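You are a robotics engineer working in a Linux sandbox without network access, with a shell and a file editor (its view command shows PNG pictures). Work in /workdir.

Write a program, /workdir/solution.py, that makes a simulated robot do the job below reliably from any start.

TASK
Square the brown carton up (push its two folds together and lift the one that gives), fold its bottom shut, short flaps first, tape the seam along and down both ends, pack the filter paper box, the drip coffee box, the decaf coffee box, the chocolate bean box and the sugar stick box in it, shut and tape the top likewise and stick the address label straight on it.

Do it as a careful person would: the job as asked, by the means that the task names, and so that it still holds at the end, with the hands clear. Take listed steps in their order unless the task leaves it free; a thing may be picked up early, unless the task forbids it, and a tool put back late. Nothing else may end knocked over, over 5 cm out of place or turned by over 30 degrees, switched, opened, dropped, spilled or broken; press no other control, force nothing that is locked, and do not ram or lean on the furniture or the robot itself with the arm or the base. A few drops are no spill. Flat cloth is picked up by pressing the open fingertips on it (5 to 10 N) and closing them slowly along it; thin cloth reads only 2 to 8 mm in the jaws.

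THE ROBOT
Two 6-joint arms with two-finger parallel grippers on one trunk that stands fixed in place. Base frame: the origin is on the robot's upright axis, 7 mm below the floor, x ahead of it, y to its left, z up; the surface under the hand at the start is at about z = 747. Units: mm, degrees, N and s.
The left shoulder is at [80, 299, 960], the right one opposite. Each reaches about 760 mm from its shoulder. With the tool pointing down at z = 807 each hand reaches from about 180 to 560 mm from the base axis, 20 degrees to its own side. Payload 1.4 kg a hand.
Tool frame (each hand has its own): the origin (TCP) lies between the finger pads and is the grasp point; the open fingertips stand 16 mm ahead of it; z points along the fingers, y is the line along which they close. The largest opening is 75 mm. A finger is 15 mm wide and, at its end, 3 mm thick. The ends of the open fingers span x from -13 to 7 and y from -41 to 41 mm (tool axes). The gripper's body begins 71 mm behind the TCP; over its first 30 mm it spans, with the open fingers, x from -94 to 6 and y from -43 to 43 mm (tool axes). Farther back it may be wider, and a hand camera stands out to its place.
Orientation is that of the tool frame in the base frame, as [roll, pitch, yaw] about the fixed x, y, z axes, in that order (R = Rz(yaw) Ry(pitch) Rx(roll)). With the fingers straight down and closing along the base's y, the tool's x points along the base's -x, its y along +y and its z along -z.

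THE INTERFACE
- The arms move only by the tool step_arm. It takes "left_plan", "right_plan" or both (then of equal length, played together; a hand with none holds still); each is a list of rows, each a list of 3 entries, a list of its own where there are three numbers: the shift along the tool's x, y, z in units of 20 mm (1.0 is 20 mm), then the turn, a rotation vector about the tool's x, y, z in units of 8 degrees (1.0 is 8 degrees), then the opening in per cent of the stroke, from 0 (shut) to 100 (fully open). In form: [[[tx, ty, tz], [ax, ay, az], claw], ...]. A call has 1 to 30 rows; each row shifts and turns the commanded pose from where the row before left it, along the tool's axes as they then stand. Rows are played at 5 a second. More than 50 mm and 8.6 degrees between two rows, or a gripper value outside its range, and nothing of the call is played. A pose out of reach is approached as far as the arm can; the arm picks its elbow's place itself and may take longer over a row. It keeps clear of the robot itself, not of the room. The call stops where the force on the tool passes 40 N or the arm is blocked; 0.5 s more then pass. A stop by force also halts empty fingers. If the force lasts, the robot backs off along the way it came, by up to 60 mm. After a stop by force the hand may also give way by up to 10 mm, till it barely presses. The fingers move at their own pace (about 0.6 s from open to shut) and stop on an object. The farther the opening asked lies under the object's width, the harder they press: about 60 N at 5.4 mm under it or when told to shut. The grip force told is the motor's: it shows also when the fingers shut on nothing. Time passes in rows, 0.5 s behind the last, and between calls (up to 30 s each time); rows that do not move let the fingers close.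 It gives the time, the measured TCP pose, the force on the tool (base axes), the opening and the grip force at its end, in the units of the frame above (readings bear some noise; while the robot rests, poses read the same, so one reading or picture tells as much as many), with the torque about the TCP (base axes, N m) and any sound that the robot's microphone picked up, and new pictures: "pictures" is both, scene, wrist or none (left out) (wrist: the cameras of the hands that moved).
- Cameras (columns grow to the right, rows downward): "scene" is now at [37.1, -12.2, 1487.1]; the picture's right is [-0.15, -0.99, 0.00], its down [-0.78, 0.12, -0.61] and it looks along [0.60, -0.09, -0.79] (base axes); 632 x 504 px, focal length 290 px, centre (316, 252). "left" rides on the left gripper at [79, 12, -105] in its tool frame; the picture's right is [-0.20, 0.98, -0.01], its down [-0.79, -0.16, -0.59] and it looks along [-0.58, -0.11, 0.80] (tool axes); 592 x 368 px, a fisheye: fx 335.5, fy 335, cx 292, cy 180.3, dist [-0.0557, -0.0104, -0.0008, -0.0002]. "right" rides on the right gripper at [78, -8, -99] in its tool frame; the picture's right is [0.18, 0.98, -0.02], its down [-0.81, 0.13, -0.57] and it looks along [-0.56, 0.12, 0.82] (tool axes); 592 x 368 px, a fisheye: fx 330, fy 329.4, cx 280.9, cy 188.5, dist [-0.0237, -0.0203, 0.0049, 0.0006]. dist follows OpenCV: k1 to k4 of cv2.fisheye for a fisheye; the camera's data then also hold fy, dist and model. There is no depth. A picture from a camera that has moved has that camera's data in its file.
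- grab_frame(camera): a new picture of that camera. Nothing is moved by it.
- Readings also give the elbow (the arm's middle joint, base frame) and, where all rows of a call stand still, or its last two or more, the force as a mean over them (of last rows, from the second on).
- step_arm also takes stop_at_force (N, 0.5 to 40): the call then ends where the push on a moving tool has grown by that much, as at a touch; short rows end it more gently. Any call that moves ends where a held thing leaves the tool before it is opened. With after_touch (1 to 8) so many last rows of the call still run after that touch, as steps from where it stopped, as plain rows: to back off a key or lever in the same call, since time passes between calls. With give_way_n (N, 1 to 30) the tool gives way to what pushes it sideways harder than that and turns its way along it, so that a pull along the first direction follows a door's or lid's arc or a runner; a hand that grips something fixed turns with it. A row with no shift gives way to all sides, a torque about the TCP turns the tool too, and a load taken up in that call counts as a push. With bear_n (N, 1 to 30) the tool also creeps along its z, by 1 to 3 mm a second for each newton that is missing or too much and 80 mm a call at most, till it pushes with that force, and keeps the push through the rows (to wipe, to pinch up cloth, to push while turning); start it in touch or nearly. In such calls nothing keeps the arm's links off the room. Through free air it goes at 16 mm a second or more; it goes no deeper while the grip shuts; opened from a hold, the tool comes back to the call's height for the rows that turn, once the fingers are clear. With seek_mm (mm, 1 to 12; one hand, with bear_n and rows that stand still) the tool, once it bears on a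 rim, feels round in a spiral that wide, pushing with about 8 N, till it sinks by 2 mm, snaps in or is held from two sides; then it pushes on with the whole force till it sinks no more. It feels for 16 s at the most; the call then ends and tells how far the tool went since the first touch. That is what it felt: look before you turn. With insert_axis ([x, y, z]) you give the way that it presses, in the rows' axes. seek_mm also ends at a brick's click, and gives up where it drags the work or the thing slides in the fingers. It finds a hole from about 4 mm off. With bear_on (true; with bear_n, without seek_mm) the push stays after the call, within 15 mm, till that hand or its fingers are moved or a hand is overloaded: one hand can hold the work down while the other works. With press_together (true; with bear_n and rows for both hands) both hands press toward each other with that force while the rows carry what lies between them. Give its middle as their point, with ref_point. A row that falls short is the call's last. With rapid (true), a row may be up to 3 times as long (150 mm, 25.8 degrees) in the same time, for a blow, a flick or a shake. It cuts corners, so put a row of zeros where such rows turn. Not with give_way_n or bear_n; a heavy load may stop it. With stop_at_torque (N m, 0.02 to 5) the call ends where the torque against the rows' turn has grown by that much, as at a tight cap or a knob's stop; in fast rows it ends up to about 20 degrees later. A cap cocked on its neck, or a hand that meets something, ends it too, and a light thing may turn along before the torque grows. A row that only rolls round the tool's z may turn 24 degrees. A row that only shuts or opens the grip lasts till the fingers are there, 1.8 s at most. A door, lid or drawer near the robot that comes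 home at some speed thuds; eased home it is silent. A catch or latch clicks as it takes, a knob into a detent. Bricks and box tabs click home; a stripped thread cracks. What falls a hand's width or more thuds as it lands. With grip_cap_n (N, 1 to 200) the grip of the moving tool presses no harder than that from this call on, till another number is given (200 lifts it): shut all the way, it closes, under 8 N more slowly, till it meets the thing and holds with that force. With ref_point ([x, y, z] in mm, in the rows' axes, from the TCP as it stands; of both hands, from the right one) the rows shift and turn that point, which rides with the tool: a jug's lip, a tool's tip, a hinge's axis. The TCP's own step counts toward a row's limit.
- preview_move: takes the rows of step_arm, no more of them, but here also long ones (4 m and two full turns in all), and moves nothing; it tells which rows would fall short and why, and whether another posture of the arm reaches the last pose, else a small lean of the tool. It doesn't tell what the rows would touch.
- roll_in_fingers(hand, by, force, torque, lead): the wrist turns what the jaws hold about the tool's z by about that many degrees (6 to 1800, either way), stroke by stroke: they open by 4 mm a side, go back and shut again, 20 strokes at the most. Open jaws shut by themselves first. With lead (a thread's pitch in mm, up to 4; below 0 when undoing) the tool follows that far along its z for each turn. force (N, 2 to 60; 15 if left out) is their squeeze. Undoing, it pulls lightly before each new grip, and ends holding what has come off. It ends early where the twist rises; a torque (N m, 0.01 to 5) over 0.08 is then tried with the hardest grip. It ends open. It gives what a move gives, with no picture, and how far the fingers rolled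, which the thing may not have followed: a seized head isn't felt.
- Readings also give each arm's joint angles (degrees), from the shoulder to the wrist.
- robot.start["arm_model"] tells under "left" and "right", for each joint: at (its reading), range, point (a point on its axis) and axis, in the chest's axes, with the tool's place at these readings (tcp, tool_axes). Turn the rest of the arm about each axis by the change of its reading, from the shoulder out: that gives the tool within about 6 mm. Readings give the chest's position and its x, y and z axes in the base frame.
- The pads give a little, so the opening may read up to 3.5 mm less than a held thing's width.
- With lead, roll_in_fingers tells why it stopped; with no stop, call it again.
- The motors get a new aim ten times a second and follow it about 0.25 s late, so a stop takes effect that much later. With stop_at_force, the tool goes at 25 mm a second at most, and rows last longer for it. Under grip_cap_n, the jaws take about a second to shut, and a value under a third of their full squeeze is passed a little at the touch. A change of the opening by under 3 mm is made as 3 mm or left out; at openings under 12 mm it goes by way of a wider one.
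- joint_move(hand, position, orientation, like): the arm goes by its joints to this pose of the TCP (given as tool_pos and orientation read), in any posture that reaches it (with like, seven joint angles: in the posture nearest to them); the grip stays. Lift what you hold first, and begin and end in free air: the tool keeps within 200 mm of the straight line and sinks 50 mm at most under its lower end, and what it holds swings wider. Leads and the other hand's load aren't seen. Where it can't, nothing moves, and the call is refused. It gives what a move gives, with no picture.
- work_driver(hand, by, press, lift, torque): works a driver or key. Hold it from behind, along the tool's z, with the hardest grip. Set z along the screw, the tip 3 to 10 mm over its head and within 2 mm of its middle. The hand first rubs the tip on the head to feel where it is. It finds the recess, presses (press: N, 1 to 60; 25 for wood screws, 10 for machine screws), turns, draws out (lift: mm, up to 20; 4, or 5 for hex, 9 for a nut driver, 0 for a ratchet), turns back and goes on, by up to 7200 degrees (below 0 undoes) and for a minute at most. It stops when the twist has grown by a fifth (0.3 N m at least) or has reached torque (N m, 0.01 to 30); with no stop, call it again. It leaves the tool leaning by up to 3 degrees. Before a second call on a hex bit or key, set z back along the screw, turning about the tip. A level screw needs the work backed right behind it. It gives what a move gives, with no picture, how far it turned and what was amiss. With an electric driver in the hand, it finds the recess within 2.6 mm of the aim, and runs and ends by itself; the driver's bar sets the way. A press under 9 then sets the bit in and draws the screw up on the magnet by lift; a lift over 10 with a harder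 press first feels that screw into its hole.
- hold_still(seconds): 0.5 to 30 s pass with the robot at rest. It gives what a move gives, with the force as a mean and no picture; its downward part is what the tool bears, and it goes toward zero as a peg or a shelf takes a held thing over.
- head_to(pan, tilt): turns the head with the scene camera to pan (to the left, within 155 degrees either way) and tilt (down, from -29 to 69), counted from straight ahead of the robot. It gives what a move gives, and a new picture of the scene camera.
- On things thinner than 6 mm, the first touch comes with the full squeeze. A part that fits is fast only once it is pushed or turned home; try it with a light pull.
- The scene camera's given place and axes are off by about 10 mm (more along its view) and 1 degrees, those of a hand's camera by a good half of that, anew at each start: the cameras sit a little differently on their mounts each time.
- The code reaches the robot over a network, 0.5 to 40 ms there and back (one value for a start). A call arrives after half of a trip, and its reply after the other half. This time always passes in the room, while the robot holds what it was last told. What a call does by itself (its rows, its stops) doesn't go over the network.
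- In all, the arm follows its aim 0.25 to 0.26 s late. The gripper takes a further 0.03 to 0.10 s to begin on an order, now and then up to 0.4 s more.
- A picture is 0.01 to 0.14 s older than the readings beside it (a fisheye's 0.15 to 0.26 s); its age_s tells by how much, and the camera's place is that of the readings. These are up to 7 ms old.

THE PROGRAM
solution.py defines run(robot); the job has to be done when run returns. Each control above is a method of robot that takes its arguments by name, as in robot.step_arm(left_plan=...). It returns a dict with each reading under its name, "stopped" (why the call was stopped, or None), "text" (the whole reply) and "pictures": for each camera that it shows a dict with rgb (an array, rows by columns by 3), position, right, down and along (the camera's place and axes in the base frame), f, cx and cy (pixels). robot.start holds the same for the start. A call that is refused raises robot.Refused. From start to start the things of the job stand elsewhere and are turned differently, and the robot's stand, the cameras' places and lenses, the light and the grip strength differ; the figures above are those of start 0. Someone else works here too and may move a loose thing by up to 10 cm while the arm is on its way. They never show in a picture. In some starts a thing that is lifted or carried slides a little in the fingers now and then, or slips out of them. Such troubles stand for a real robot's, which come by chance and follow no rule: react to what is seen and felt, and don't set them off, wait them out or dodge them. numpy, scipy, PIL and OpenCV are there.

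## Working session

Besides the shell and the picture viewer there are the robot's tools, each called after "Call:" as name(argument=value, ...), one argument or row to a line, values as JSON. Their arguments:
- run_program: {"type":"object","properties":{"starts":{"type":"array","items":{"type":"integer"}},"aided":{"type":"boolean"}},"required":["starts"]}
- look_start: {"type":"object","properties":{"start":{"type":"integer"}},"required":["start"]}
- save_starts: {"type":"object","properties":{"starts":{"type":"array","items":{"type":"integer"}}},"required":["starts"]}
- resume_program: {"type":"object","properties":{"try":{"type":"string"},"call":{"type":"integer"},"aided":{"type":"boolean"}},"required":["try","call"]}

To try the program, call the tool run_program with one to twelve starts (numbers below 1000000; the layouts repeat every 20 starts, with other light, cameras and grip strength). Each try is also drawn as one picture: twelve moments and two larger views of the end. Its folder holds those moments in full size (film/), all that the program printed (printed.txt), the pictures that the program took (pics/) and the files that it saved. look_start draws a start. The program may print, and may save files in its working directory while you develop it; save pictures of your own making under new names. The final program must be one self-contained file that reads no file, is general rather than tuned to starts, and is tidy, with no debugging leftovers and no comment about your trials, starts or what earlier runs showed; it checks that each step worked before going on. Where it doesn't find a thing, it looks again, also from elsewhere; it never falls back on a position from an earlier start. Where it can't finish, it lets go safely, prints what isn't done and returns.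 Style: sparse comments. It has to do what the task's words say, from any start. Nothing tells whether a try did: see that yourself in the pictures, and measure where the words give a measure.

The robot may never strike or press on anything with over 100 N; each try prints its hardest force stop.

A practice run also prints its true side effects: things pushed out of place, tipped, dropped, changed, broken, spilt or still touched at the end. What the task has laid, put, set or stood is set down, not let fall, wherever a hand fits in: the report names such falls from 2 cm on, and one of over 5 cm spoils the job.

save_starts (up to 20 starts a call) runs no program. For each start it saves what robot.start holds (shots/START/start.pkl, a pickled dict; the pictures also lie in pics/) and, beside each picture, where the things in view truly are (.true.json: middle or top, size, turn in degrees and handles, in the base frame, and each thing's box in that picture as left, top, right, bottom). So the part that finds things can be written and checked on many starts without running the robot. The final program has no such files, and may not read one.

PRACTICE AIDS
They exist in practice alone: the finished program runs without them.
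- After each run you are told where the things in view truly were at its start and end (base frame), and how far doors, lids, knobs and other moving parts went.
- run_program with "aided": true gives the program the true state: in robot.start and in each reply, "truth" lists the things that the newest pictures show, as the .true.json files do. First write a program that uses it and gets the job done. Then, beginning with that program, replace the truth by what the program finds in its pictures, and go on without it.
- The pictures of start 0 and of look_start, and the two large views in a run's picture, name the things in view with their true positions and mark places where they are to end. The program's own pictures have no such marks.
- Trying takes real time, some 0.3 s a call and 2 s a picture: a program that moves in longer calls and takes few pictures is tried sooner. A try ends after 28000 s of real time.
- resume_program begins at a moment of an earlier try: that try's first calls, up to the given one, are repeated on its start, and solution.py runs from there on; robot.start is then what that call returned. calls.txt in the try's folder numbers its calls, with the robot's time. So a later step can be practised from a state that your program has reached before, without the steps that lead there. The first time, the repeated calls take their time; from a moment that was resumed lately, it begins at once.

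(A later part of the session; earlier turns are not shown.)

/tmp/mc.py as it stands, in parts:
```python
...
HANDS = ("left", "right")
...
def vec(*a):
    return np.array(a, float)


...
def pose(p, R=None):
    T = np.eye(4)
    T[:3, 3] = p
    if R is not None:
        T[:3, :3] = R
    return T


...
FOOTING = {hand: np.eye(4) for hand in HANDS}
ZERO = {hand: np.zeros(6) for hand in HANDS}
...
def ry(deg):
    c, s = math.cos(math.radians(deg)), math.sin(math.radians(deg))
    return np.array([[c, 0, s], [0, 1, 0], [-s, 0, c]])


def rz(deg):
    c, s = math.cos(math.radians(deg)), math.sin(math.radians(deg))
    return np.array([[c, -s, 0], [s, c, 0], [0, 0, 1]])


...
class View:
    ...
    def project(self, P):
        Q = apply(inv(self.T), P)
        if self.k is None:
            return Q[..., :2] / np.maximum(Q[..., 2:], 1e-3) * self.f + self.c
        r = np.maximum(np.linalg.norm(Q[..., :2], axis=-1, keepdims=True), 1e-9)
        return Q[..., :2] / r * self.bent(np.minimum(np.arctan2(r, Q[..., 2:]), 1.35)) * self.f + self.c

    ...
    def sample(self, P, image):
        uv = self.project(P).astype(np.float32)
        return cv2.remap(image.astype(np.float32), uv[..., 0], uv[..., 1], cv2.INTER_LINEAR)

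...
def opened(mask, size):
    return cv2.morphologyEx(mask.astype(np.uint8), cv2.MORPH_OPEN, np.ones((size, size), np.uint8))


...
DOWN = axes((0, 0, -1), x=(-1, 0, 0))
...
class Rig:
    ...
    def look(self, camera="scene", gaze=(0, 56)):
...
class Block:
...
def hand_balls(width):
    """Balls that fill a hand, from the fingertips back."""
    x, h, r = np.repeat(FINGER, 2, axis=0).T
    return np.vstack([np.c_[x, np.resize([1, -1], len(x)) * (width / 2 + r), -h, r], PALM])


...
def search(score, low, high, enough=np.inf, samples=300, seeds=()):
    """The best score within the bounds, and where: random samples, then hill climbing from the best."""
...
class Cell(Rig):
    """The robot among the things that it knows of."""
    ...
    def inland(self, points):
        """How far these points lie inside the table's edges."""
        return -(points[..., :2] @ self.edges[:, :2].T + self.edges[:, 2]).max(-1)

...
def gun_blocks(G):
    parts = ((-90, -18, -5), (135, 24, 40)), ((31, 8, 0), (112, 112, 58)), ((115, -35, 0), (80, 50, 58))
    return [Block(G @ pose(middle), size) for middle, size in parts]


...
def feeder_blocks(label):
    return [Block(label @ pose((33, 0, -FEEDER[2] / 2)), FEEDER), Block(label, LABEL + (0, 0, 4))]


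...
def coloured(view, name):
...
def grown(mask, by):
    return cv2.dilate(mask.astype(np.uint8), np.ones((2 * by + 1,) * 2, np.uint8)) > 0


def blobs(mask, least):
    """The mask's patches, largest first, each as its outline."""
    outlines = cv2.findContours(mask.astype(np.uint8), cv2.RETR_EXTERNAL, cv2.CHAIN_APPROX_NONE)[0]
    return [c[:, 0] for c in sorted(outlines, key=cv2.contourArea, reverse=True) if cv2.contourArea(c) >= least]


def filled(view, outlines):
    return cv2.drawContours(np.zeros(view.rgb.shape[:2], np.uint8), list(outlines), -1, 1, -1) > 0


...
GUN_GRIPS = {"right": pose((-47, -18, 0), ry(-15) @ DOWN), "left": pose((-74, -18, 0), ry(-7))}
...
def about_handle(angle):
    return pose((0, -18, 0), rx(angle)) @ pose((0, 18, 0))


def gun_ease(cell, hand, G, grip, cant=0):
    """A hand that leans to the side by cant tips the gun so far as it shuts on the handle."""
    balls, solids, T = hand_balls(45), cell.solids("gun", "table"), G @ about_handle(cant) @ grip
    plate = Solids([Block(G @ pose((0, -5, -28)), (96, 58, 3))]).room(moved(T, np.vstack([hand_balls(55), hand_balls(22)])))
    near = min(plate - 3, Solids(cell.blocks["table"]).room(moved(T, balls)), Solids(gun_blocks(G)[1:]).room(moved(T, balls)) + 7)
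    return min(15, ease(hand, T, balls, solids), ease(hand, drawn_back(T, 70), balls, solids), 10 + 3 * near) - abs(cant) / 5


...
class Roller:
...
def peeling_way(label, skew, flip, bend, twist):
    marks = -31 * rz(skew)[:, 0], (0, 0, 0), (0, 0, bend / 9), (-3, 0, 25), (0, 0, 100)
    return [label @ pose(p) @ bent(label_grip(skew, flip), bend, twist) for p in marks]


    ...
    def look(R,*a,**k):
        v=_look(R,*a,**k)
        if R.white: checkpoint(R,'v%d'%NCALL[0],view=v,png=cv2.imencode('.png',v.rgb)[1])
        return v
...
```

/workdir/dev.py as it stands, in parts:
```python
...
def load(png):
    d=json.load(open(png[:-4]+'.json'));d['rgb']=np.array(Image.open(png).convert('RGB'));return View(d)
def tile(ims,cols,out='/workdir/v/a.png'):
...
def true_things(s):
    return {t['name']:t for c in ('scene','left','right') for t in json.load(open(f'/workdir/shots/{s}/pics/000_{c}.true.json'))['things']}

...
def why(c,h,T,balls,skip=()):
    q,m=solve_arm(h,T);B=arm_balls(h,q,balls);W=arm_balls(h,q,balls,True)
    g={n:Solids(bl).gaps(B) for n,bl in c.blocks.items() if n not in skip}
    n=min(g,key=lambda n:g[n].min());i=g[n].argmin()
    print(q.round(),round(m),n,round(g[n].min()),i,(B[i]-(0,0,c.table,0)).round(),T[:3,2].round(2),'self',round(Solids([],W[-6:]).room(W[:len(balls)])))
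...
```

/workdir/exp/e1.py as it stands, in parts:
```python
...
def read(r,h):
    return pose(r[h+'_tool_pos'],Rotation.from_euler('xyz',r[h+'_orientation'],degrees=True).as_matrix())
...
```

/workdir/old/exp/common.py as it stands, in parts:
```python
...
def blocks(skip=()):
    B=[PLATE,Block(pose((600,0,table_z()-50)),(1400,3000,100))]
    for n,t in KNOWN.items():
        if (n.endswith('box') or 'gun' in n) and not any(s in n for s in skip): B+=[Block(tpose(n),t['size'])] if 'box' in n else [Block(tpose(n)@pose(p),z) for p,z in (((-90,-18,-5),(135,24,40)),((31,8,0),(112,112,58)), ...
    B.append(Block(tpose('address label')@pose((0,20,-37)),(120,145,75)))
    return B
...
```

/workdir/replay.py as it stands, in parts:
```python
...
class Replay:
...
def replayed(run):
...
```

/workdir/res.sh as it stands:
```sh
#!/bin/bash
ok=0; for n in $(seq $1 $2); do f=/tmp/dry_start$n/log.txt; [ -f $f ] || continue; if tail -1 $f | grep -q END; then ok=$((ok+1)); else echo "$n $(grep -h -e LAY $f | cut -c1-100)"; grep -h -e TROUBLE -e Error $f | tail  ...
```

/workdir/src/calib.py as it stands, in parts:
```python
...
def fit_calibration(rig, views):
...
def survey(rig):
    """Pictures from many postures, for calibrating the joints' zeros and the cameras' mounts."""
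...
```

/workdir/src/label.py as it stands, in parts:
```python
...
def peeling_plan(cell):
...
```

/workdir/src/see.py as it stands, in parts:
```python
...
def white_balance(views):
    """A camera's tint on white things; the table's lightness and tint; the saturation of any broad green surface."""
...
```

```bash
cd /workdir && grep -E "^(boxes|shift|fetch|left|STEP|TROUBLE|CRASH|pack|aside|EVENT|scat)" /tmp/dry_start6107/log.txt | cut -c1-150 | head -44; sed -n '/^STEP 4/,$p' runs/112_start874/log.txt | cut -c1-230 | head -30; sed -n '/^def square_up/,/^def [a-z_]*(/p' src/fold.py
```

```text
boxes [(array([707., 582.]), 25), (array([362., 311.]), -84), (array([546., 578.]), -49), (array([397., 577.]), 66), (array([522., 472.]), 40)]
STEP 1 make room call 2 t 6 06:15 cpu 0
shift drip coffee box left 0 12 [-0. 35.  1.  5.] [459. 517.  52.]
left []
fetch filter paper box -152 -154 [   3.3    5.   -21.6   38.1 -123.2] [705. 586.] 24
left []
STEP 2 stand call 23 t 51 06:15 cpu 15
fetch filter paper box -152 -154 [   3.3    5.   -21.6   38.1 -123.2] [705. 586.] 24
left []
STEP 3 pack the boxes call 23 t 51 06:16 cpu 21
pack filter paper box 8 [-22.4  48. ] -93
fetch filter paper box -152 -154 [   3.3    5.   -21.6   38.1 -123.2] [705. 586.] 24
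TROUBLE the filter paper box does not lie so that it can be packed pack_boxes:2913 pack_box:2642
pack filter paper box 8 [-22.4  48. ] -93
fetch filter paper box -152 -154 [   3.3    5.   -21.6   38.1 -123.2] [705. 586.] 24
TROUBLE the filter paper box does not lie so that it can be packed pack_boxes:2913 pack_box:2642
pack filter paper box 8 [-22.4  48. ] -93
fetch filter paper box -152 -154 [   3.3    5.   -21.6   38.1 -123.2] [705. 586.] 24
TROUBLE the filter paper box does not lie so that it can be packed pack_boxes:2913 pack_box:2642
pack filter paper box 8 [-22.4  48. ] -93
fetch filter paper box -152 -154 [   3.3    5.   -21.6   38.1 -123.2] [705. 586.] 24
TROUBLE the filter paper box does not lie so that it can be packed pack_boxes:2913 pack_box:2642
pack filter paper box 8 [-22.4  48. ] -93
fetch filter paper box -152 -154 [   3.3    5.   -21.6   38.1 -123.2] [705. 586.] 24
TROUBLE the filter paper box does not lie so that it can be packed pack_boxes:2913 pack_box:2642
pack filter paper box 8 [-22.4  48. ] -93
fetch filter paper box -152 -154 [   3.3    5.   -21.6   38.1 -123.2] [705. 586.] 24
TROUBLE the filter paper box does not lie so that it can be packed pack_boxes:2913 pack_box:2642
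pack filter paper box 8 [-22.4  48. ] -93
fetch filter paper box -152 -154 [   3.3    5.   -21.6   38.1 -123.2] [705. 586.] 24
TROUBLE the filter paper box does not lie so that it can be packed pack_boxes:2913 pack_box:2642
STEP 4 square the carton call 199 t 340 06:17 cpu 59
left []
square 14 [-50.   0.  13.   1. -35.  14.  43.  -0.]
  !call 212 stopped in row 4 (left hand): the force on the tool passed its limit at 40 N (the readings
TROUBLE stopped in row 4 (left hand): the force on the tool passed its limit at 40 N (the readings are from after the stop); the commanded pose is now the measured one square_carton:2892 square_up:1710 span_after:1706 together:153
left []
square 14 [-72.   0.  10.   0. -34.  15.  37.   0.]
open t=401 l[376 254 756] e[-3 -3 1] F[-2 14 1] o0 r[446 -113 781] e[-1 2 -2] F[2 -12 0] o0  bw=178 
open t=403 l[377 251 757] e[-3 -6 3] F[-4 23 0] o0 r[448 -105 787] e[0 10 3] F[5 -23 2] o0  bw=168 
open t=405 l[376 253 756] e[-4 -4 0] F[-2 13 -2] o0 r[448 -87 838] e[4 10 5] F[1 -14 6] o0  C[411 141 744] y-79 t0 bw=146 
over t=430 r[403 70 849] e[-5 3 -9] F[0 -2 3] o0  bw=45 
carton@251 0 [412.  92.] 7 off [-1. 25.] -3 shear 0 [-0. -0.] err [-6.  5.] -1 tilt 0
STEP 5 END call 253
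def square_up(cell):
    flat = cell.flat
    value, v = squaring_plan(cell, flat)
    note('square', round(value), v.round())
    if value < -3:
        raise Trouble("the hands cannot get at the carton's folds")
    start = squaring_stage(flat, v, 0, off=13)
    for h in HANDS:
        cell.travel(h, raised(start[h].T, 50), 0)
    confirm_carton(cell)
    cell.settle(*HANDS)
    cell.move({h: [g.T, Goal(g.T, push=-3 * UP)] for h, g in start.items()}, speed=60, dwell=2)
    floor = {h: cell.at(h)[2, 3] - start[h].T[2, 3] + (h == "right") for h in HANDS}

    def stage(*a, **kw):
        goals = squaring_stage(flat, v, *a, **kw)
        for h in HANDS:
            goals[h].T = raised(goals[h].T, floor[h])
        return goals

    def span_after(*steps):
        together(cell, [stage(*a) for a in steps], speed=35, dwell=2)
        show(cell, 'open')
        return gap(*(cell.at(h) @ pose((0, 0, 16)) for h in HANDS))[0]

    shut = span_after((0, 0), (0, 7), (10, 9), (10, 12))
    for force in (16, 21) * cell.loosened + (27, 31, 35):
        span_after((10, force))
        if span_after((15, 0.85 * force), (22, min(20, 0.8 * force)), (30, min(15, 0.75 * force))) < shut - 7:
            cell.loosened = True
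            break
    else:
        together(cell, [stage(*a) for a in ((10, 9), (0, 7), (0, 0), (0, 0, 13))], speed=35)
        raise Trouble("the carton does not open")
    together(cell, [stage(*a) for a in ((45, 10), (60, 7), (75, 5), (90, 4))], speed=40)
    cell.move({"right": stage(95, 7, dip=72)["right"]}, dwell=2)
    cell.move({"left": [stage(90, off=3)["left"], raised(stage(90, off=30)["left"].T, 50)]}, speed=60)
    set_carton(cell, Carton(flat @ pose((0, v[0], 0))))
    cell.rest("left")
    cell.move({"right": [stage(*a, dip=75)["right"] for a in ((110, 6), (120, 5), (130, 4.5), (136, 4))]}, speed=40, dwell=50)
    show(cell, 'over', 'right')
    back = [stage(*a, dip=75)["right"] for a in ((125, 2), (110, 1), (100, 0))]
    cell.move({"right": back + [raised(back[-1].T, 35)]}, speed=40)


def spring(angle):
```

```bash
cd /workdir; rm -rf old/src_112; cp -r src old/src_112; sed -n '1,/^class Roller/p' src/tape.py; sed -n 85,120p exp/common.py | cut -c1-250; cat exp/lay.py | cut -c1-250
```

```text
GUN_GRIPS = {"right": pose((-47, -18, 0), ry(-15) @ DOWN), "left": pose((-74, -18, 0), ry(-7))}
STEADY = 14.0
MEETING = pose((335, -12, 1190), rz(1) @ ry(14) @ rx(81))


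def hold_gun(cell, hand, grip, name="gun"):
    cell.gun_grip = grip
    cell.hold(hand, name, moved(inv(grip), GUN_BALLS), GUN_WEIGHT, apply(inv(grip), GUN_MIDDLE))


def grip_gun(cell, hand, grip):
    cell.settle(hand)
    cell.grip(hand, 0, grip_cap_n=200)
    cell.dry_width = 22 + 7 * abs(grip[2, 1])
    if abs(cell.opening(hand) - 22 - 7 * abs(grip[2, 1])) > 5:
        note('opening', cell.opening(hand))
        cell.grip(hand, np.clip(cell.opening(hand) + 15, 50, STROKE))
        cell.back_off(hand)
        raise Trouble("the %s hand missed the tape gun's handle" % hand)


def drawn_back(T, by):
    return raised(T, by) if T[2, 2] < -0.8 else T @ pose((0, 0, -by))


def about_handle(angle):
    return pose((0, -18, 0), rx(angle)) @ pose((0, 18, 0))


def gun_ease(cell, hand, G, grip, cant=0):
    """A hand that leans to the side by cant tips the gun so far as it shuts on the handle."""
    balls, solids, T = hand_balls(45), cell.solids("gun", "table"), G @ about_handle(cant) @ grip
    plate = Solids([Block(G @ pose((0, -5, -28)), (96, 58, 3))]).room(moved(T, np.vstack([hand_balls(55), hand_balls(22)])))
    near = min(plate - 3, Solids(cell.blocks["table"]).room(moved(T, balls)), Solids(gun_blocks(G)[1:]).room(moved(T, balls)) + 7)
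    return min(15, ease(hand, T, balls, solids), ease(hand, drawn_back(T, 70), balls, solids), 10 + 3 * near) - abs(cant) / 5


def pick_gun(cell, hand, G, grip, cant, name="gun"):
    cell.travel(hand, drawn_back(G @ about_handle(cant) @ grip, 70), 45 + 10 * abs(grip[2, 1]), dwell=1)
    view = cell.look(hand)
    found = find_handle_in(cell, view, G) if cell.gun_out else find_gun_in(cell, view, G)
    there = alike(G, found, 35 if cell.gun_out else 12)
    confirm(cell, "tape gun", G, there)
    note('  gun hover', found is not None and (inv(G) @ found)[:3, 3].round())
    T = cell.taken_at = within_reach(hand, [A @ about_handle(cant) @ grip for A in (found if there else G, G)])
    cell.move({hand: [within_reach(hand, [drawn_back(T, 45), cell.aim(hand)]), T]}, speed=60)
    grip_gun(cell, hand, grip)
    hold_gun(cell, hand, grip, name)
    cell.gun_out = True
    del cell.blocks["gun"]
    cell.go(hand, best_of([raised(T, z) for z in (100, 70, 40)], lambda A: solve_arm(hand, A)[1], 1), speed=60)


def slide_gun(cell, G, force=10):
    """Slides a hemmed-in gun toward free room, with the fingertips pressed on its upper side."""
    outline, fist, solids, others = moved(G, GUN_BALLS), hand_balls(0), cell.solids("gun"), cell.solids("gun", "table")
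    point, hand = apply(G, (24, 4, 0)) + 28 * UP, HANDS[int(G[1, 3] < 0)]

    def room(way):
        return min(others.room(moved(pose(way), outline)), cell.inland(point + way) - 40)

    def score(v):
        return min(ease(hand, tip(point + d + z * UP, slant(*v)), fist, solids) for d in (0, way) for z in (0, 40)) - v[1] / 3

    way = max(45 * RING, key=room)
    value, v = search(score, (-90, 0, -120), (90, 40, 120), 25, 60, [(0, 0, 0)])
    note('  slide gun', round(room(0 * way)), round(room(way)), way.round(), round(value), v.round())
    if abs(G[2, 2]) < 0.9 or value < -12 or room(0 * way) > min(50, room(way) - 10):
        raise Trouble("the tape gun lies where no hand can take it")
    first, last = (tip(point + d, slant(*v)) for d in (0, way))
    cell.travel(hand, raised(first, 40), 0)
    strokes = [Goal(T, push=pull * unit(way) - force * UP) for T, pull in ((first, 0), (first, 4), (last, 4), (last, 0))]
    cell.move({hand: [first, *strokes, last, raised(last, 40)]}, speed=40)
    cell.blocks["gun"] = gun_blocks(pose(way) @ G)


def shift_gun(cell, G):
    """Takes a fallen gun by the upper side of its handle, and lays it flat where a hand can take it in its usual way."""
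    upper, others, plans = max((rx(a) for a in range(0, 360, 90)), key=lambda R: G[2, :3] @ R[:, 2]), cell.solids("gun", "table"), []
    outline = np.vstack([b.balls(70) for b in gun_blocks(np.eye(4))])
    low, high = (-110, -65, -1, -32, -35, 260, -450, -200), (-52, 65, 1, 32, 35, 640, 500, 200)

    def grip(v):
        return pose((v[0], -18, 0), upper @ ry(v[1]) @ rz(180 * (v[2] > 0)) @ DOWN)

    def laid(v, flat):
        L = spot(cell, *v[5:]) @ flat @ about_handle(v[4])
        return raised(L, cell.table - moved(L, outline)[:, 2].min())

    for hand, (taker, flat) in itertools.product(HANDS, zip(("right", "left"), GUN_RESTS)):
        def taking(v):
            return gun_ease(cell, hand, G, grip(v), v[3]) + (v[0] + 52) / 8

        def score(v):
            L, later = laid(v, flat), gun_ease(cell, taker, spot(cell, *v[5:]) @ flat, GUN_GRIPS[taker])
            room = min(others.room(moved(L, outline)) - 20, cell.inland(L[:3, 3]) - 70, 10 - abs(v[4]) / 8)
            return min(room, taking(v), *(gun_ease(cell, hand, raised(L, z), grip(v)) for z in (0, 50))) + (later + taking(v)) / 20

        value, first = search(taking, low[:4], high[:4], 14, 100)
        if value > -5 and upper[:, 2] @ flat[2, :3] > -0.5:
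            cant = 20 * np.cross(upper[:, 2], flat[2, :3])[0]
            places = itertools.product((340, 420, 500, 580), range(-350, 400, 100), range(-180, 180, 30))
            value, v = search(score, low, high, 11, 100, [(*first, cant, *place) for place in places])
            note('  gun plan', hand, taker, round(value), v.round())
            plans.append((value, hand, laid(v, flat), v))
    value, hand, L, v = max(plans, key=lambda plan: plan[0], default=[-99] * 4)
    if value < -12:
        return slide_gun(cell, G)
    pick_gun(cell, hand, G, grip(v), v[3], "fallen gun")
    set_gun_down(cell, hand, L, 50, 62)


def take_gun(cell):
    """Gets the gun into one of the hands, in that hand's usual way."""
    for _ in range(4):
        cell.rest()
        G = see_gun(cell)
        value, hand, cant = max((gun_ease(cell, h, G, GUN_GRIPS[h], a), h, a) for h in HANDS for a in (0, -10, 10, -20, 20))
        note('  gun', G[:3, 3].round(), round(heading(G)), G[2, :3].round(1), hand, round(value), cant)
        if value > -8:
            return pick_gun(cell, hand, G, GUN_GRIPS[hand], cant)
        shift_gun(cell, G)
    raise Trouble("the tape gun does not come to lie well")


def pass_gun(cell, giver, taker):
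    cell.travel(giver, MEETING @ cell.gun_grip, speed=120)
    cell.settle(giver)
    cell.travel(taker, MEETING @ GUN_GRIPS[taker] @ pose((0, 0, -75)), 45)
    G = see_held_gun(cell, giver)
    apart = side(taker) * (inv(G) @ cell.at(giver) - GUN_GRIPS[taker])[0, 3]
    grip = pose((side(taker) * min(0, apart - 23), 0, 0)) @ GUN_GRIPS[taker]
    cell.go(taker, G @ grip @ pose((0, 0, -45)), speed=100)
    cell.go(taker, G @ grip, speed=40)
    grip_gun(cell, taker, grip)
    cell.hold(giver)
    hold_gun(cell, taker, grip)
    cell.move({h: cell.aim(h) for h in HANDS}, dwell=1)
    cell.grip(giver, 45)
    cell.go(giver, pose(-70 * side(giver) * G[:3, 2]) @ cell.aim(giver), speed=60)
    hold_gun(cell, taker, inv(see_held_gun(cell, taker)) @ cell.at(taker))
    cell.rest(giver)


def set_gun_down(cell, hand, G, height, width):
    T = G @ cell.gun_grip
    cell.travel(hand, raised(T, height), speed=120)
    cell.go(hand, raised(T, 12), speed=60)
    cell.settle(hand)
    cell.move({hand: [T, Goal(T, push=-5 * UP, at=cell.arms[hand].load[1])]}, speed=30, dwell=2)
    cell.hold(hand)
    cell.go(hand, T)
    cell.grip(hand, width)
    cell.blocks["gun"] = gun_blocks(G)
    cell.go(hand, drawn_back(T, 70), speed=80)


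def return_gun(cell):
    homes = [cell.gun_home @ pose((x, 0, 0)) for x in (0, 10, 20, 30)]
    set_gun_down(cell, "right", best_of(homes, lambda G: ease("right", G @ cell.gun_grip, PALM, Solids(TRUNK)), 12), 90, 45)
    cell.gun_out = False


class Roller:
def cached_ready(R):
    d=pickle.load(open('/workdir/cal/%d.pkl'%(START%20),'rb'));R.head=d['head']
    for h in HANDS: ZERO[h],R.arms[h].mount,FOOTING[h]=d[h];R.arms[h].sent=FOOTING[h]@R.arms[h].sent
    for h in HANDS: R.go(h, chain(h, vec(*PARK))[-1], STROKE, joints=True, speed=200)
    R.__dict__.update(back_(pickle.load(open('/workdir/cal/%d_seen.pkl'%(START%20),'rb'))))
    if DRY and START>=2000:
        dz=DICE.uniform(727,756)-R.table;R.table+=dz;note('table',round(R.table))
        for k in ('flat','gun_home','label'): setattr(R,k,raised(getattr(R,k),dz))
        for k,g in R.blocks.items():
            for b in g*(k!='trunk'): b.T=raised(b.T,dz)
if DRY:
    Rig.at=lambda s,h:s.aim(h)
    Rig.joints=lambda s,h:s.arms[h].q
    Rig.opening=lambda s,h:s.arms[h].width or (getattr(s,'dry_width',22) if s.holding[h] in BOXES or sys._getframe(1).f_code.co_name in('take_box','grip_gun') else 22 if s.holding[h] else 3)
    if 'KEEP' not in os.environ:
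        Rig.look=lambda *a,**k:None
        find_gun_in=lambda c,v,*a:c.gun_home
        find_label_in=lambda c,v,*a:c.label
        find_flat_in=lambda c,v:c.flat
        DICE=np.random.default_rng(START);J=float(START>=2000)
        def find_carton_in(c,v,*a):
            if not hasattr(c.carton,'seen'):
                c.carton.place=c.carton.place@pose((*J*DICE.uniform(-6,6,2),0),rz(J*DICE.uniform(-3.5,3.5)));c.carton.seen=1
            return c.carton
        find_box_in=lambda c,v,n:(c.blocks[n][0],1-(START>=3000 and DICE.random()<.05))
        def find_box_closely(c,v,n,g): close_look(c,n,g.T[:3,3]);return g
        def scatter(c,n,size,at,r,turn):
            for _ in range(200):
                b=lying(c,(*(at[:2,3]+DICE.uniform(*r)*rz(DICE.uniform(0,360))[:2,0]),heading(at)+DICE.uniform(-turn,turn)),size)
                if c.solids(n,'table').room(b.balls(15))>1 and c.inland(b.balls()).min()>10 and np.linalg.norm(b.T[:2,3]-(80,299))<690: c.blocks[n]=[b];note('  scatter',n[:5],b.T[:2,3].round(),round(heading(b.T)),size);return True
        EVENTS=[0]
        def confirm_box(c,h,n):
            b=c.blocks[n][0]
            if START>=3000 and EVENTS[0]<3+2*(START>=6000) and DICE.random()<0.15+.1*(START>=6000) and scatter(c,n,b.size,b.T,(40,100),20): EVENTS[0]+=1;raise Trouble('moved')
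            return b.T
        def bstate(c,n,F,h='left'):
_ready=cached_ready
def cached_ready(R):
    _ready(R);U=DICE.uniform;R.table=U(727,756);R.blocks={'trunk':TRUNK,'table':[Block(pose((600,0,R.table-50)),(1400,3000,100))]}
    left,x0=U(495,735),U(-85,85);S=pose((430,0,R.table),rz(U(-7,7)))@pose((x0-430,left,0))
    at=lambda x,y,z,a:S@pose((x,y,z),rz(U(-a,a)))
    R.edges=ConvexHull(np.maximum(apply(S,np.array([(x,y,0) for x in (235,900) for y in (0,-1150)]))[:,:2],(185,-2000))).equations
    def fits(n,g,gap_=8):
        if R.solids('table','trunk').room(np.vstack([b.balls(15) for b in g]))>gap_: R.blocks[n]=g;return True
    while 1:
        R.blocks={k:R.blocks[k] for k in('trunk','table')}
        R.flat=at(430+U(-75,75),-510+U(-20,70),0,26);R.gun_home=at(470+U(-55,55),-845+U(-25,25),29,25);R.label=at(415+U(-85,85),-1020+U(-35,35),75,25)
        if fits('sheet',[sheet_block(at(712+U(-60,60),-600+U(-120,120),0,12))]) and fits('carton',[flat_block(R.flat)]) and fits('gun',gun_blocks(R.gun_home)) and fits('feeder',feeder_blocks(R.label),15): break
    for n in BOXES:
        while 1:
            b=Block(at(U(270,650),U(-620,-90),BOXES[n][2]/2,90),BOXES[n])
            if np.linalg.norm(b.T[:2,3]-(80,299))<680 and R.inland(b.balls()).min()>5 and fits(n,[b],15): break
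    note('LAY',round(R.table),*['%d %d %d |'%(*T[:2,3],heading(T)) for T in (R.flat,R.gun_home,R.label,R.blocks['sheet'][0].T)],round(left),round(x0))
def run(robot):
    R=Cell(robot)
    try: run_steps(R)
    except Exception: note('CRASH',traceback.format_exc()[-900:])
```

```bash
cd /workdir && grep -n "^TRUNK\|^PLATE\|^LIMITS\|^PARK" -A1 src/*.py | cut -c1-200; sed -n '/^def ease/,/^def [a-z_]*(/p' src/plan.py; sed -n '/^def take_label/,/^def [a-z_]*(/p;/^def pick_label/,/^def [a-z_]*(/p;/^def label_grip/,/^def [a-z_]*(/p' src/label.py; grep -n "^def " src/label.py
```

```text
src/calib.py:6:PARK = (-50, -5, 105, 72, 90, 0)
src/calib.py-7-FINGERTIPS = np.array([[4.6, -39.1, 16], [4.6, 39.3, 16]])
--
src/kin.py:72:LIMITS = np.array([[-148, 173], [-88, 118], [2, 175], [-88, 88], [2, 178], [-118, 118]], float)
src/kin.py-73-# Filled in by the calibration: how each arm's foot and joints lie off their readings.
--
src/plan.py:47:TRUNK = [Block(PLATE.T, PLATE.size + (38, 28, 36)), Block(pose((-20, 0, 1200)), (80, 80, 700)), Block(pose((-60, 0, 700)), (446, 820, 360))]
src/plan.py-48-
def ease(hand, T, tool_balls, solids):
    """How far (mm) a pose is from the joints' limits, from the solids and from the arm's own root."""
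    q, margin = solve_arm(hand, T)
    if margin < 0:
        return margin - 100
    balls = arm_balls(hand, q, tool_balls, whole=True)
    return min(3 * margin, solids.room(balls[:-3]), Solids([], balls[-6:]).room(balls[:len(tool_balls)]))


def search(score, low, high, enough=np.inf, samples=300, seeds=()):
def label_grip(skew=10, flip=-1):
    """The hand on the label's near edge, one finger above it and one below."""
    R = rz(skew) @ axes((1, 0, 0), x=(0, math.copysign(1, flip), 0))
    return pose((10 - LABEL[0] / 2, -30 * math.sin(math.radians(skew)), 0), R) @ inv(PINCH)


def bent(grip, bend, twist=0):
8:def label_grip(skew=10, flip=-1):
14:def bent(grip, bend, twist=0):
20:def peeling_way(label, skew, flip, bend, twist):
25:def peeling_plan(cell):
37:def hold_label(cell, hand, grip):
42:def peel_label(cell):
58:def fit_label(cell, expected, pivot, span):
71:def show_label(cell, hand, place):
84:def facing_head(point):
88:def meeting_ease(cell, label):
94:def label_meeting(cell):
106:def pass_label(cell):
127:def laying_way(cell, target):
132:def pinning_hand(cell, target, beside):
145:def lay_label(cell):
174:def label_on_lid(cell):
181:def rub_label(cell):
193:def stick_label(cell):
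```

```bash
cd /workdir && sed -n 1,57p src/label.py; grep -n "^PLATE" src/*.py; cat > t.py <<'E'
exec(open('/workdir/replay.py').read())
vnote=lambda *a:None
find_things=lambda c:None
c=replayed('110_start881')
print(c.table,[(p,round(c.inland(vec(*p,0)))) for p in ((462,135),(384,248),(377,254),(600,380),(485,340),(680,420),(300,0),(140,-469))])
G=pose((140,-469,c.table+29),rz(-41));c.blocks['gun']=gun_blocks(G)
c.label=pose((-9,-533,c.table+75),rz(-39));c.blocks['feeder']=feeder_blocks(c.label)
print('gun usual',[round(gun_ease(c,'right',G,GUN_GRIPS['right'],a)) for a in (0,-10,10,-20,20)])
why(c,'right',G@GUN_GRIPS['right'],hand_balls(45),('gun','table'))
for flip in (0,180):
    g=lambda v:pose((v[0],-18,0),ry(v[1])@rz(flip)@DOWN)
    print('gun any',flip,search(lambda v:gun_ease(c,'right',G,g(v),v[2]),(-110,-65,-32),(-47,65,32),15,600))
try: print('label',peeling_plan(c)[0])
except Trouble as e: print(e)
E
python3 t.py | cut -c1-200 | tail -12
```

```text
# On the near flap and along the seam, as the instruction sheet shows.
LABEL_SPOT = pose((-24, 0, 0), rz(-90))
PINCH, END_FOR_END = pose((0, 0, 9)), pose((0, 0, 0), rz(180))


def label_grip(skew=10, flip=-1):
    """The hand on the label's near edge, one finger above it and one below."""
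    R = rz(skew) @ axes((1, 0, 0), x=(0, math.copysign(1, flip), 0))
    return pose((10 - LABEL[0] / 2, -30 * math.sin(math.radians(skew)), 0), R) @ inv(PINCH)


def bent(grip, bend, twist=0):
    """The same hold, with the label's edge bent up as the hand slopes."""
    pinch = grip @ PINCH
    return pose(pinch[:3, 3], rotv((twist, bend, 0)) @ pinch[:3, :3]) @ inv(PINCH)


def peeling_way(label, skew, flip, bend, twist):
    marks = -31 * rz(skew)[:, 0], (0, 0, 0), (0, 0, bend / 9), (-3, 0, 25), (0, 0, 100)
    return [label @ pose(p) @ bent(label_grip(skew, flip), bend, twist) for p in marks]


def peeling_plan(cell):
    balls, solids = hand_balls(24)[8:], Solids(cell.solids("feeder").blocks + cell.blocks["feeder"][:1])

    def score(v):
        strain = np.abs(v - (0, 0, 15, 0)) @ (0.06, 0, 0.1, 0.15) + 3 * max(math.hypot(*v[2:]) - 40, 0)
        strain += max(10 - v[0] if v[1] > 0 else v[0] - 25, 0)
        return min(12, *(ease("right", T, balls, solids) for T in peeling_way(cell.label, *v))) - strain

    seeds = [(skew, flip, 15, -skew / 4) for skew in (-55, -25, 0, 30, 60) for flip in (-1, 1)]
    return search(score, (-75, -1, 0, -25), (75, 1, 40, 25), 11.8, 200, seeds)[1]


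def hold_label(cell, hand, grip):
    cell.label_grip = grip
    cell.hold(hand, "label", moved(inv(grip), np.array([[0, 0, 0, 62]])))


def peel_label(cell):
    see_label(cell)
    v = peeling_plan(cell)
    note('label plan', v)
    way = peeling_way(cell.label, *v)
    cell.travel("right", way[0], 24)
    cell.settle("right")
    cell.move({"right": way[1:3]}, speed=30)
    cell.settle("right")
    cell.grip("right", 0, grip_cap_n=40)
    cell.taken_at = way[2]
    hold_label(cell, "right", label_grip(*v[:2]))
    cell.move({"right": way[3:]}, speed=30)
    snap(cell, 'off')


calibration [-5.93  3.21 -8.61  0.04 -0.54 -0.   -1.45 10.28  7.7   0.33 -0.3  -0.45  0.21  0.26  0.17 -1.41 -0.08 -5.18 -2.76 -2.61 -0.28 -0.08 -0.18  7.53 -1.21  1.53 -0.43  0.27  0.04  0.18  0.11 -
  1.82  0.04 -1.82  3.18 -0.32 -0.02 -0.01] miss 0.29623750429286716 tips [ 0.   -0.21  0.47 -1.17  0.69  0.05  0.17  0.56  0.16] 314
sheet [ 464.54 -384.96  -39.79] 0.89
775.1071954261747 [((462, 135), 115), ((384, 248), -18), ((377, 254), -27), ((600, 380), -126), ((485, 340), -23), ((680, 420), -207), ((300, 0), 76), ((140, -469), 203)]
gun usual [-42, -46, -46, -52, -52]
[-77. -14. 160.  23.  82. -36.] 15 trunk -42 47 [   7. -377.  117.   24.] [ 0.2  -0.17 -0.97] self 13
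gun any 0 (np.float64(-2.85533558786152), array([-53.78,  14.76,   0.25]))
gun any 180 (np.float64(-30.813130121968513), array([-79.91,  21.36,  30.41]))
label 12.16152512020674
```

```bash
cd /workdir && sed -n '/^def find_table/,/^def find_flat_in/p' src/see.py; grep -n "^PLATE\|PLATE =" src/*.py; grep -n "^SURVEY" -A3 src/calib.py; cat > t.py <<'E'
exec(open('/workdir/replay.py').read())
vnote=lambda *a:None
find_things=lambda c:None
c=replayed('110_start881');c.table=748;c.blocks['table']=[Block(pose((600,0,c.table-50)),(1600,3000,100))]
G=pose((140,-469,c.table+29),rz(-41));c.blocks['gun']=gun_blocks(G)
c.label=pose((-9,-533,c.table+75),rz(-39));c.blocks['feeder']=feeder_blocks(c.label)
print('gun usual',[round(gun_ease(c,'right',G,GUN_GRIPS['right'],a)) for a in (0,-10,10,-20,20)])
g=lambda v:pose((v[0],-18,0),ry(v[1])@DOWN)
val,v=search(lambda v:gun_ease(c,'right',G,g(v),v[2]),(-110,-65,-32),(-47,65,32),15,600);print('gun any',val,v);why(c,'right',G@about_handle(v[2])@g(v),hand_balls(45),('gun','table'))
v=peeling_plan(c);print('label',v)
for T in peeling_way(c.label,*v): why(c,'right',T,hand_balls(24)[8:],('feeder',))
for s in (881,861,841,61,81,101,161,201,341,421,461,501,521):
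    st=pickle.load(open(f'shots/{s}/start.pkl','rb'));print(s,np.round(st['left_joint angles']),np.round(st['right_joint angles']),st['head pan, tilt'])
E
python3 t.py | cut -c1-200 | tail -22
```

```text
def find_table(cell, view, points):
    over = points[(np.abs(points[:, :2] - (430, 50)) < (280, 380)).all(1) & (np.abs(points[:, 2] - 755) < 50), 2]
    cell.table = max(over, key=lambda z: np.sum(np.abs(over - z) < 2)) - 13
    cell.blocks["table"] = [Block(pose((600, 0, cell.table - 50)), (1400, 3000, 100))]
    outlines = blobs(opened(bare(view) & ~hidden(cell, view), 3), 1500)
    if not outlines:
        raise Trouble("the table is not in sight")
    cell.edges = ConvexHull(on_table(cell, view, np.vstack(outlines))[:, :2]).equations


def find_sheet(cell, view):
    """The instruction sheet that stands on the table, to keep clear of it."""
    paper = opened(filled(view, blobs(coloured(view, "sheet") & ~hidden(cell, view), 1500)), 15)
    for outline in blobs(paper, 1500):
        lower = outline[outline[:, 1] > outline[:, 1].max() - 70]
        hull = cv2.approxPolyDP(cv2.convexHull(on_table(cell, view, lower)[:, :2].astype(np.float32)), 20, True)[:, 0]
        sides = [(a, b) for a, b in zip(hull, np.roll(hull, 1, 0)) if abs(a[1] - b[1]) > 200 and cell.inland((a + b) / 2) > 0]
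        if sides:
            a, b = min(sides, key=lambda ends: ends[0][0] + ends[1][0])
            turn = wrap(math.degrees(math.atan2(*(a - b)[::-1])) - 90, 180)
            v, quality, _ = match([(view, weighed(paper, False), lambda v: [sheet_block(spot(cell, *v)).corners()])],
                                  (*(a + b) / 2, turn), (40, 60, 12))
            note('sheet', v, round(quality, 2))
            if quality > 0.7:
                cell.blocks.setdefault("sheet", []).append(sheet_block(spot(cell, *v)))


def find_flat_in(cell, view):
src/plan.py:46:EYE, PLATE = vec(40, 0, 1485), Block(pose((-60, 0, 880)), (420, 820, 24))
src/things.py:74:GUN_PLATE = np.array([[x, y, -28] for x, y in ((-42, 23), (70, 23), (146, -50), (138, -56), (-41, -34))], float)
3:SURVEY = [(-6, 10, 98, 74, 62, -47), (3, -15, 111, 70, 89, -76), (10, 38, 70, 80, 88, -90), (38, 30, 84, 60, 115, -40),
4-          (30, 4, 125, 23, 68, -38), (29, 24, 98, 36, 112, 16), (43, 42, 57, 72, 101, 66), (44, 32, 82, 47, 98, 94),
5-          (18, 10, 92, 66, 66, 60), (13, -5, 108, 68, 105, 73), (12, -4, 130, 24, 95, 2)]
6-PARK = (-50, -5, 105, 72, 90, 0)
gun usual [-39, -43, -43, -49, -38]
gun any -5.826850030077145 [-55.19  20.61  14.4 ]
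[-72.  29. 132.  44.  89. -33.] 43 trunk -3 47 [  33. -445.  162.   24.] [-0.11  0.41 -0.91] self 72
label [14.55  0.2  38.5  11.32]
[-146.   49.   98.   76.   50.  -32.] 2 trunk -14 39 [-129. -400.  172.   24.] [ 0.8  -0.25 -0.55] self 90
[-142.   45.  104.   70.   47.  -27.] 6 trunk -14 39 [-101. -413.  172.   24.] [ 0.8  -0.25 -0.55] self 84
[-142.   45.  104.   71.   47.  -27.] 6 trunk -10 39 [-101. -413.  176.   24.] [ 0.8  -0.25 -0.55] self 82
[-142.   42.  103.   75.   47.  -28.] 6 trunk 11 39 [-103. -411.  197.   24.] [ 0.8  -0.25 -0.55] self 75
[-142.   32.  100.   88.   47.  -27.] 0 trunk 53 24 [-129. -478.  197.   11.] [ 0.8  -0.25 -0.55] self 49
881 [-18.   7.   0.  94.  79.  91. -18.] [ 0.  4.  0. 97. 79. 90. -0.] [-31.4, 65.0]
861 [ -0. -51.   0. 163.  28.  89. -15.] [ -0. -51.   0. 164.  28.  90. -17.] [-34.8, 66.7]
841 [ -0. -51.   0. 163.  28.  89. -15.] [ -0. -51.   0. 164.  28.  90. -17.] [-30.7, 64.0]
61 [ -0. -51.   0. 163.  28.  89. -15.] [ -0. -51.   0. 164.  28.  90. -17.] [-36.2, 68.8]
81 [-18.   7.   0. 102.  71.  91. -18.] [ 0. 24.  0. 79. 76. 90. -0.] [-33.1, 56.4]
101 [-18.   7.   0.  98.  76.  91. -18.] [  0.   4.   0. 100.  76.  90.  -0.] [-33.0, 61.0]
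161 [-18.   7.   0. 102.  71.  91. -18.] [ 0. 24.  0. 80. 76. 91. -0.] [-32.7, 64.9]
201 [-18.   7.   0.  96.  78.  91. -18.] [ 0.  4.  0. 99. 77. 90. -0.] [-34.7, 63.0]
341 [ -0. -51.   0. 163.  28.  89. -15.] [ -0. -51.   0. 164.  28.  90. -17.] [-34.9, 68.8]
421 [-18.   7.   0. 103.  71.  91. -18.] [ 0. 24.  0. 80. 75. 91. -0.] [-34.1, 65.0]
461 [-18.   7.   0. 103.  71.  91. -18.] [ 0. 24.  0. 80. 75. 90. -0.] [-34.1, 68.8]
501 [ -0. -51.   0. 163.  28.  89. -15.] [ -0. -51.   0. 164.  28.  90. -17.] [-34.7, 68.8]
521 [-18.   7.   0. 102.  72.  91. -18.] [ 0. 24.  0. 79. 76. 90. -0.] [-30.3, 68.8]
```

Call:
save_starts(
  starts=[868,869,870,871,872,873,874,875,876,877,878,879,880,882,883,884,886,887],
)

```text
shots/868: start.pkl, pics/000_scene.true.json, pics/000_right.true.json, pics/000_left.true.json
shots/869: start.pkl, pics/000_scene.true.json, pics/000_right.true.json, pics/000_left.true.json
shots/870: start.pkl, pics/000_scene.true.json, pics/000_right.true.json, pics/000_left.true.json
shots/871: start.pkl, pics/000_scene.true.json, pics/000_right.true.json, pics/000_left.true.json
shots/872: start.pkl, pics/000_scene.true.json, pics/000_right.true.json, pics/000_left.true.json
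shots/873: start.pkl, pics/000_scene.true.json, pics/000_right.true.json, pics/000_left.true.json
shots/874: start.pkl, pics/000_scene.true.json, pics/000_right.true.json, pics/000_left.true.json
shots/875: start.pkl, pics/000_scene.true.json, pics/000_right.true.json, pics/000_left.true.json
shots/876: start.pkl, pics/000_scene.true.json, pics/000_right.true.json, pics/000_left.true.json
shots/877: start.pkl, pics/000_scene.true.json, pics/000_right.true.json, pics/000_left.true.json
shots/878: start.pkl, pics/000_scene.true.json, pics/000_right.true.json, pics/000_left.true.json
shots/879: start.pkl, pics/000_scene.true.json, pics/000_right.true.json, pics/000_left.true.json
shots/880: start.pkl, pics/000_scene.true.json, pics/000_right.true.json, pics/000_left.true.json
shots/882: start.pkl, pics/000_scene.true.json, pics/000_right.true.json, pics/000_left.true.json
shots/883: start.pkl, pics/000_scene.true.json, pics/000_right.true.json, pics/000_left.true.json
shots/884: start.pkl, pics/000_scene.true.json, pics/000_right.true.json, pics/000_left.true.json
shots/886: start.pkl, pics/000_scene.true.json, pics/000_right.true.json, pics/000_left.true.json
shots/887: start.pkl, pics/000_scene.true.json, pics/000_right.true.json, pics/000_left.true.json
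```

```bash
cd /workdir; cat > rpall.py <<'E'
exec(open('/workdir/replay.py').read())
vnote=note=lambda *a:None
run=sys.argv[1];r=Replay(run);r.auto=True;c=Cell(r)
views=survey(c);points=fit_calibration(c,views)
c.white={k:white_balance([v for v in views if v.camera==k]) for k in HANDS+('scene',)}
view=c.look();c.robot=None
pickle.dump((c,ZERO,FOOTING,points,view,[v for v in views if v.camera=='scene']),open('/tmp/pt_%s.pkl'%run,'wb'))
E
./res.sh 6100 6119 | tail -5; ls runs | grep -E "^(109|110)_" | OMP_NUM_THREADS=1 xargs -P2 -n1 python3 rpall.py; ls /tmp/pt_* | wc -l; sed -n '/^def fit_calibration/,$p' src/calib.py | tail -22; sed -n '/^def find_flat_in/,/^def ground/p;/^def find_gun_in/,/^def gun_layers/p;/^def find_label_in/,/^def find_box_in/p' src/see.py; sed -n '1,/^def squaring_stage/p' src/fold.py
```

```text
GAVE UP
6107 
TROUBLE the filter paper box does not lie so that it can be packed pack_boxes:2913 pack_box:2642
GAVE UP
ok 18
20
    for h in HANDS:
        rig.arms[h].mount = mounts[h] @ nudge(x[part[h]])
        FOOTING[h], ZERO[h] = footing(h, x), x[part[h]][6:12]
        rig.arms[h].sent = FOOTING[h] @ rig.arms[h].sent
    for v, T in zip(views, cameras):
        v.T = T
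    rig.head = inv(views[-1].given) @ views[-1].T
    note("calibration", x, "miss", miss, "tips", fingertips(x), len(points))
    return points


def survey(rig):
    """Pictures from many postures, for calibrating the joints' zeros and the cameras' mounts."""
    for h in HANDS:
        rig.go(h, chain(h, vec(*PARK))[-1], STROKE, joints=True, speed=200)
    views = [rig.look(gaze=(25, 45)), rig.look(gaze=(-25, 45)), rig.look()]
    for h in HANDS:
        for q in SURVEY:
            rig.go(h, chain(h, vec(*q))[-1], joints=True, speed=200, dwell=2)
            views.insert(0, rig.look(h))
        rig.go(h, chain(h, vec(*PARK))[-1], joints=True, speed=200)
    return views
def find_flat_in(cell, view):
    mask = opened(filled(view, blobs(opened(coloured(view, "carton"), 3) & (cell.inland(ground(cell, view)) > 0), 500)), 9)
    starts = [(*cell.flat[:2, 3], heading(cell.flat))] if cell.flat is not None else []
    for _, (x, y, turn) in patches(cell, view, mask, 8, (250, 520)):
        starts.append((*((x, y) + 75 * rz(wrap(turn - 90, 180))[:2, 1]), wrap(turn - 90, 180)))
    for start in starts:
        weights = carton_weights(cell, view, vec(*start[:2], cell.table))
        v, quality, _ = match([(view, weights, lambda v: [flat_block(spot(cell, *v)).corners()])], start, (50, 50, 20))
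        vnote('flat', v, round(quality, 2))
        if quality > 0.7 and abs(v[2]) < 65:
            cell.card_light = np.median(view.light[view.cover([flat_block(spot(cell, *v)).corners()]) & (weights > 0)])
            return spot(cell, *v)


def ground(cell, view):
def find_gun_in(cell, view, expected=None):
    mask = coloured(view, "red")
    found = [middle[:2] for _, middle in patches(cell, view, opened(mask, 2), 48, (55, 190))]
    starts = [] if expected is None else [(*expected[:2, 3], heading(expected))]
    for hub, handle in itertools.permutations(found, 2):
        if 100 < np.linalg.norm(hub - handle) < 155:
            turn = math.degrees(math.atan2(*(hub - handle)[::-1])) - 12
            starts.append((*(hub - rz(turn)[:2, :2] @ (32, 11)), turn))
    layer = view, weighed(mask, hidden(cell, view)), lambda v: gun_parts(raised(spot(cell, *v), 29), view)[:2]
    for start in starts:
        v, quality, _ = match([layer], start, (15, 15, 10), 10)
        vnote('gun', v, round(quality, 2))
        if quality > 0.7:
            return raised(spot(cell, *v), 29)


def gun_layers(view, against, posed):
def find_label_in(cell, view):
    fits = []
    for outline, middle in patches(cell, view, opened(coloured(view, "label"), 2), FEEDER[2], (70, 135)):
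        face = filled(view, [cv2.convexHull(outline)])
        dark = (view.light < 0.45 * np.median(view.light[face])) & ~bare(view)
        if np.mean(dark[grown(face, 7) & ~grown(face, 2)]) > 0.25:
            fits.append(match([(view, weighed(face, hidden(cell, view)),
                                lambda v: [Block(raised(spot(cell, *v), FEEDER[2]), LABEL).corners()])], (*middle[:2], wrap(middle[2], 90)), (15, 15, 20), 10))
    v, quality, _ = max(fits, key=lambda fit: fit[1], default=(None, 0, 0))
    vnote('label', v, round(quality, 2))
    return raised(spot(cell, *v), FEEDER[2]) if quality > 0.75 else None


def find_box_in(cell, view, name):


SQUARED_AT = (410, 90, 8)
CREASE = (10, 20, 26, 30, 34, 38, 44, 52, 62, 75)


def squaring_stage(flat, v, angle, force=0, off=0, dip=None):
```

```bash
cd /workdir && cat > t.py <<'E'
exec(open('/workdir/replay.py').read())
vnote=note=lambda *a:None
for f in sorted(glob.glob('/tmp/pt_*')):
    c,Z,F,points,view,_=pickle.load(open(f,'rb'));s=int(f[-7:-4]);K=true_things(s)
    true=min(t['foot_top_z'][0] for n,t in K.items() if n.endswith('box'))
    mode=lambda o:(max(o,key=lambda z:np.sum(np.abs(o-z)<2))-13-true,max(np.sum(np.abs(o-z)<2) for z in o),len(o))
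    a=(np.abs(points[:, :2] - (430, 50)) < (280, 380)).all(1) & (np.abs(points[:, 2] - 755) < 50)
    card=opened(filled(view, blobs(opened(coloured(view, "carton"), 3), 500)), 9)
    b=a&(view.sample(points[None],grown(card,2).astype(np.float32))[0]>.5)
    print(s,'old %.1f %d/%d'%mode(points[a,2]),' new %.1f %d/%d'%mode(points[b,2]))
    if s==881:
        im=view.rgb.copy()
        for p,k in zip(points[a],b[a]):
            u=tuple(view.project(p[None])[0].astype(int).tolist());cv2.circle(im,u,1,(0,255,0) if k else (255,0,0),-1)
        print(np.sort(points[b,2]).round())
        tile([im]+[load(p).rgb for p in sorted(glob.glob('runs/110_start881/pics/*scene.png'))[11:12]],2)
E
python3 t.py
```

```text
868 old -1.1 148/199  new -1.1 146/150
869 old 3.0 114/161  new 2.7 108/110
870 old -2.0 106/192  new -2.0 102/102
871 old 1.1 167/224  new 1.1 166/169
872 old 0.8 94/228  new 0.1 86/86
873 old 1.7 151/208  new 1.7 147/157
874 old -1.0 137/178  new -1.0 136/150
875 old 0.5 157/219  new 0.5 156/159
876 old -0.0 169/238  new -0.0 167/176
877 old 2.4 134/180  new 1.8 126/127
878 old 0.9 150/226  new 0.9 148/155
879 old -0.6 144/243  new -0.9 140/149
880 old 1.5 129/213  new 1.5 125/134
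881 old 27.1 74/159  new -0.3 14/14
[760. 761. 761. 761. 761. 761. 761. 761. 761. 761. 762. 762. 762. 762.]
882 old 3.5 152/244  new 3.5 149/156
883 old 0.3 131/174  new 0.3 130/136
884 old -0.4 171/228  new -0.4 167/170
885 old 1.8 81/136  new 1.8 78/79
886 old 1.7 146/182  new 1.7 145/150
887 old 1.0 128/215  new -0.4 126/127
```

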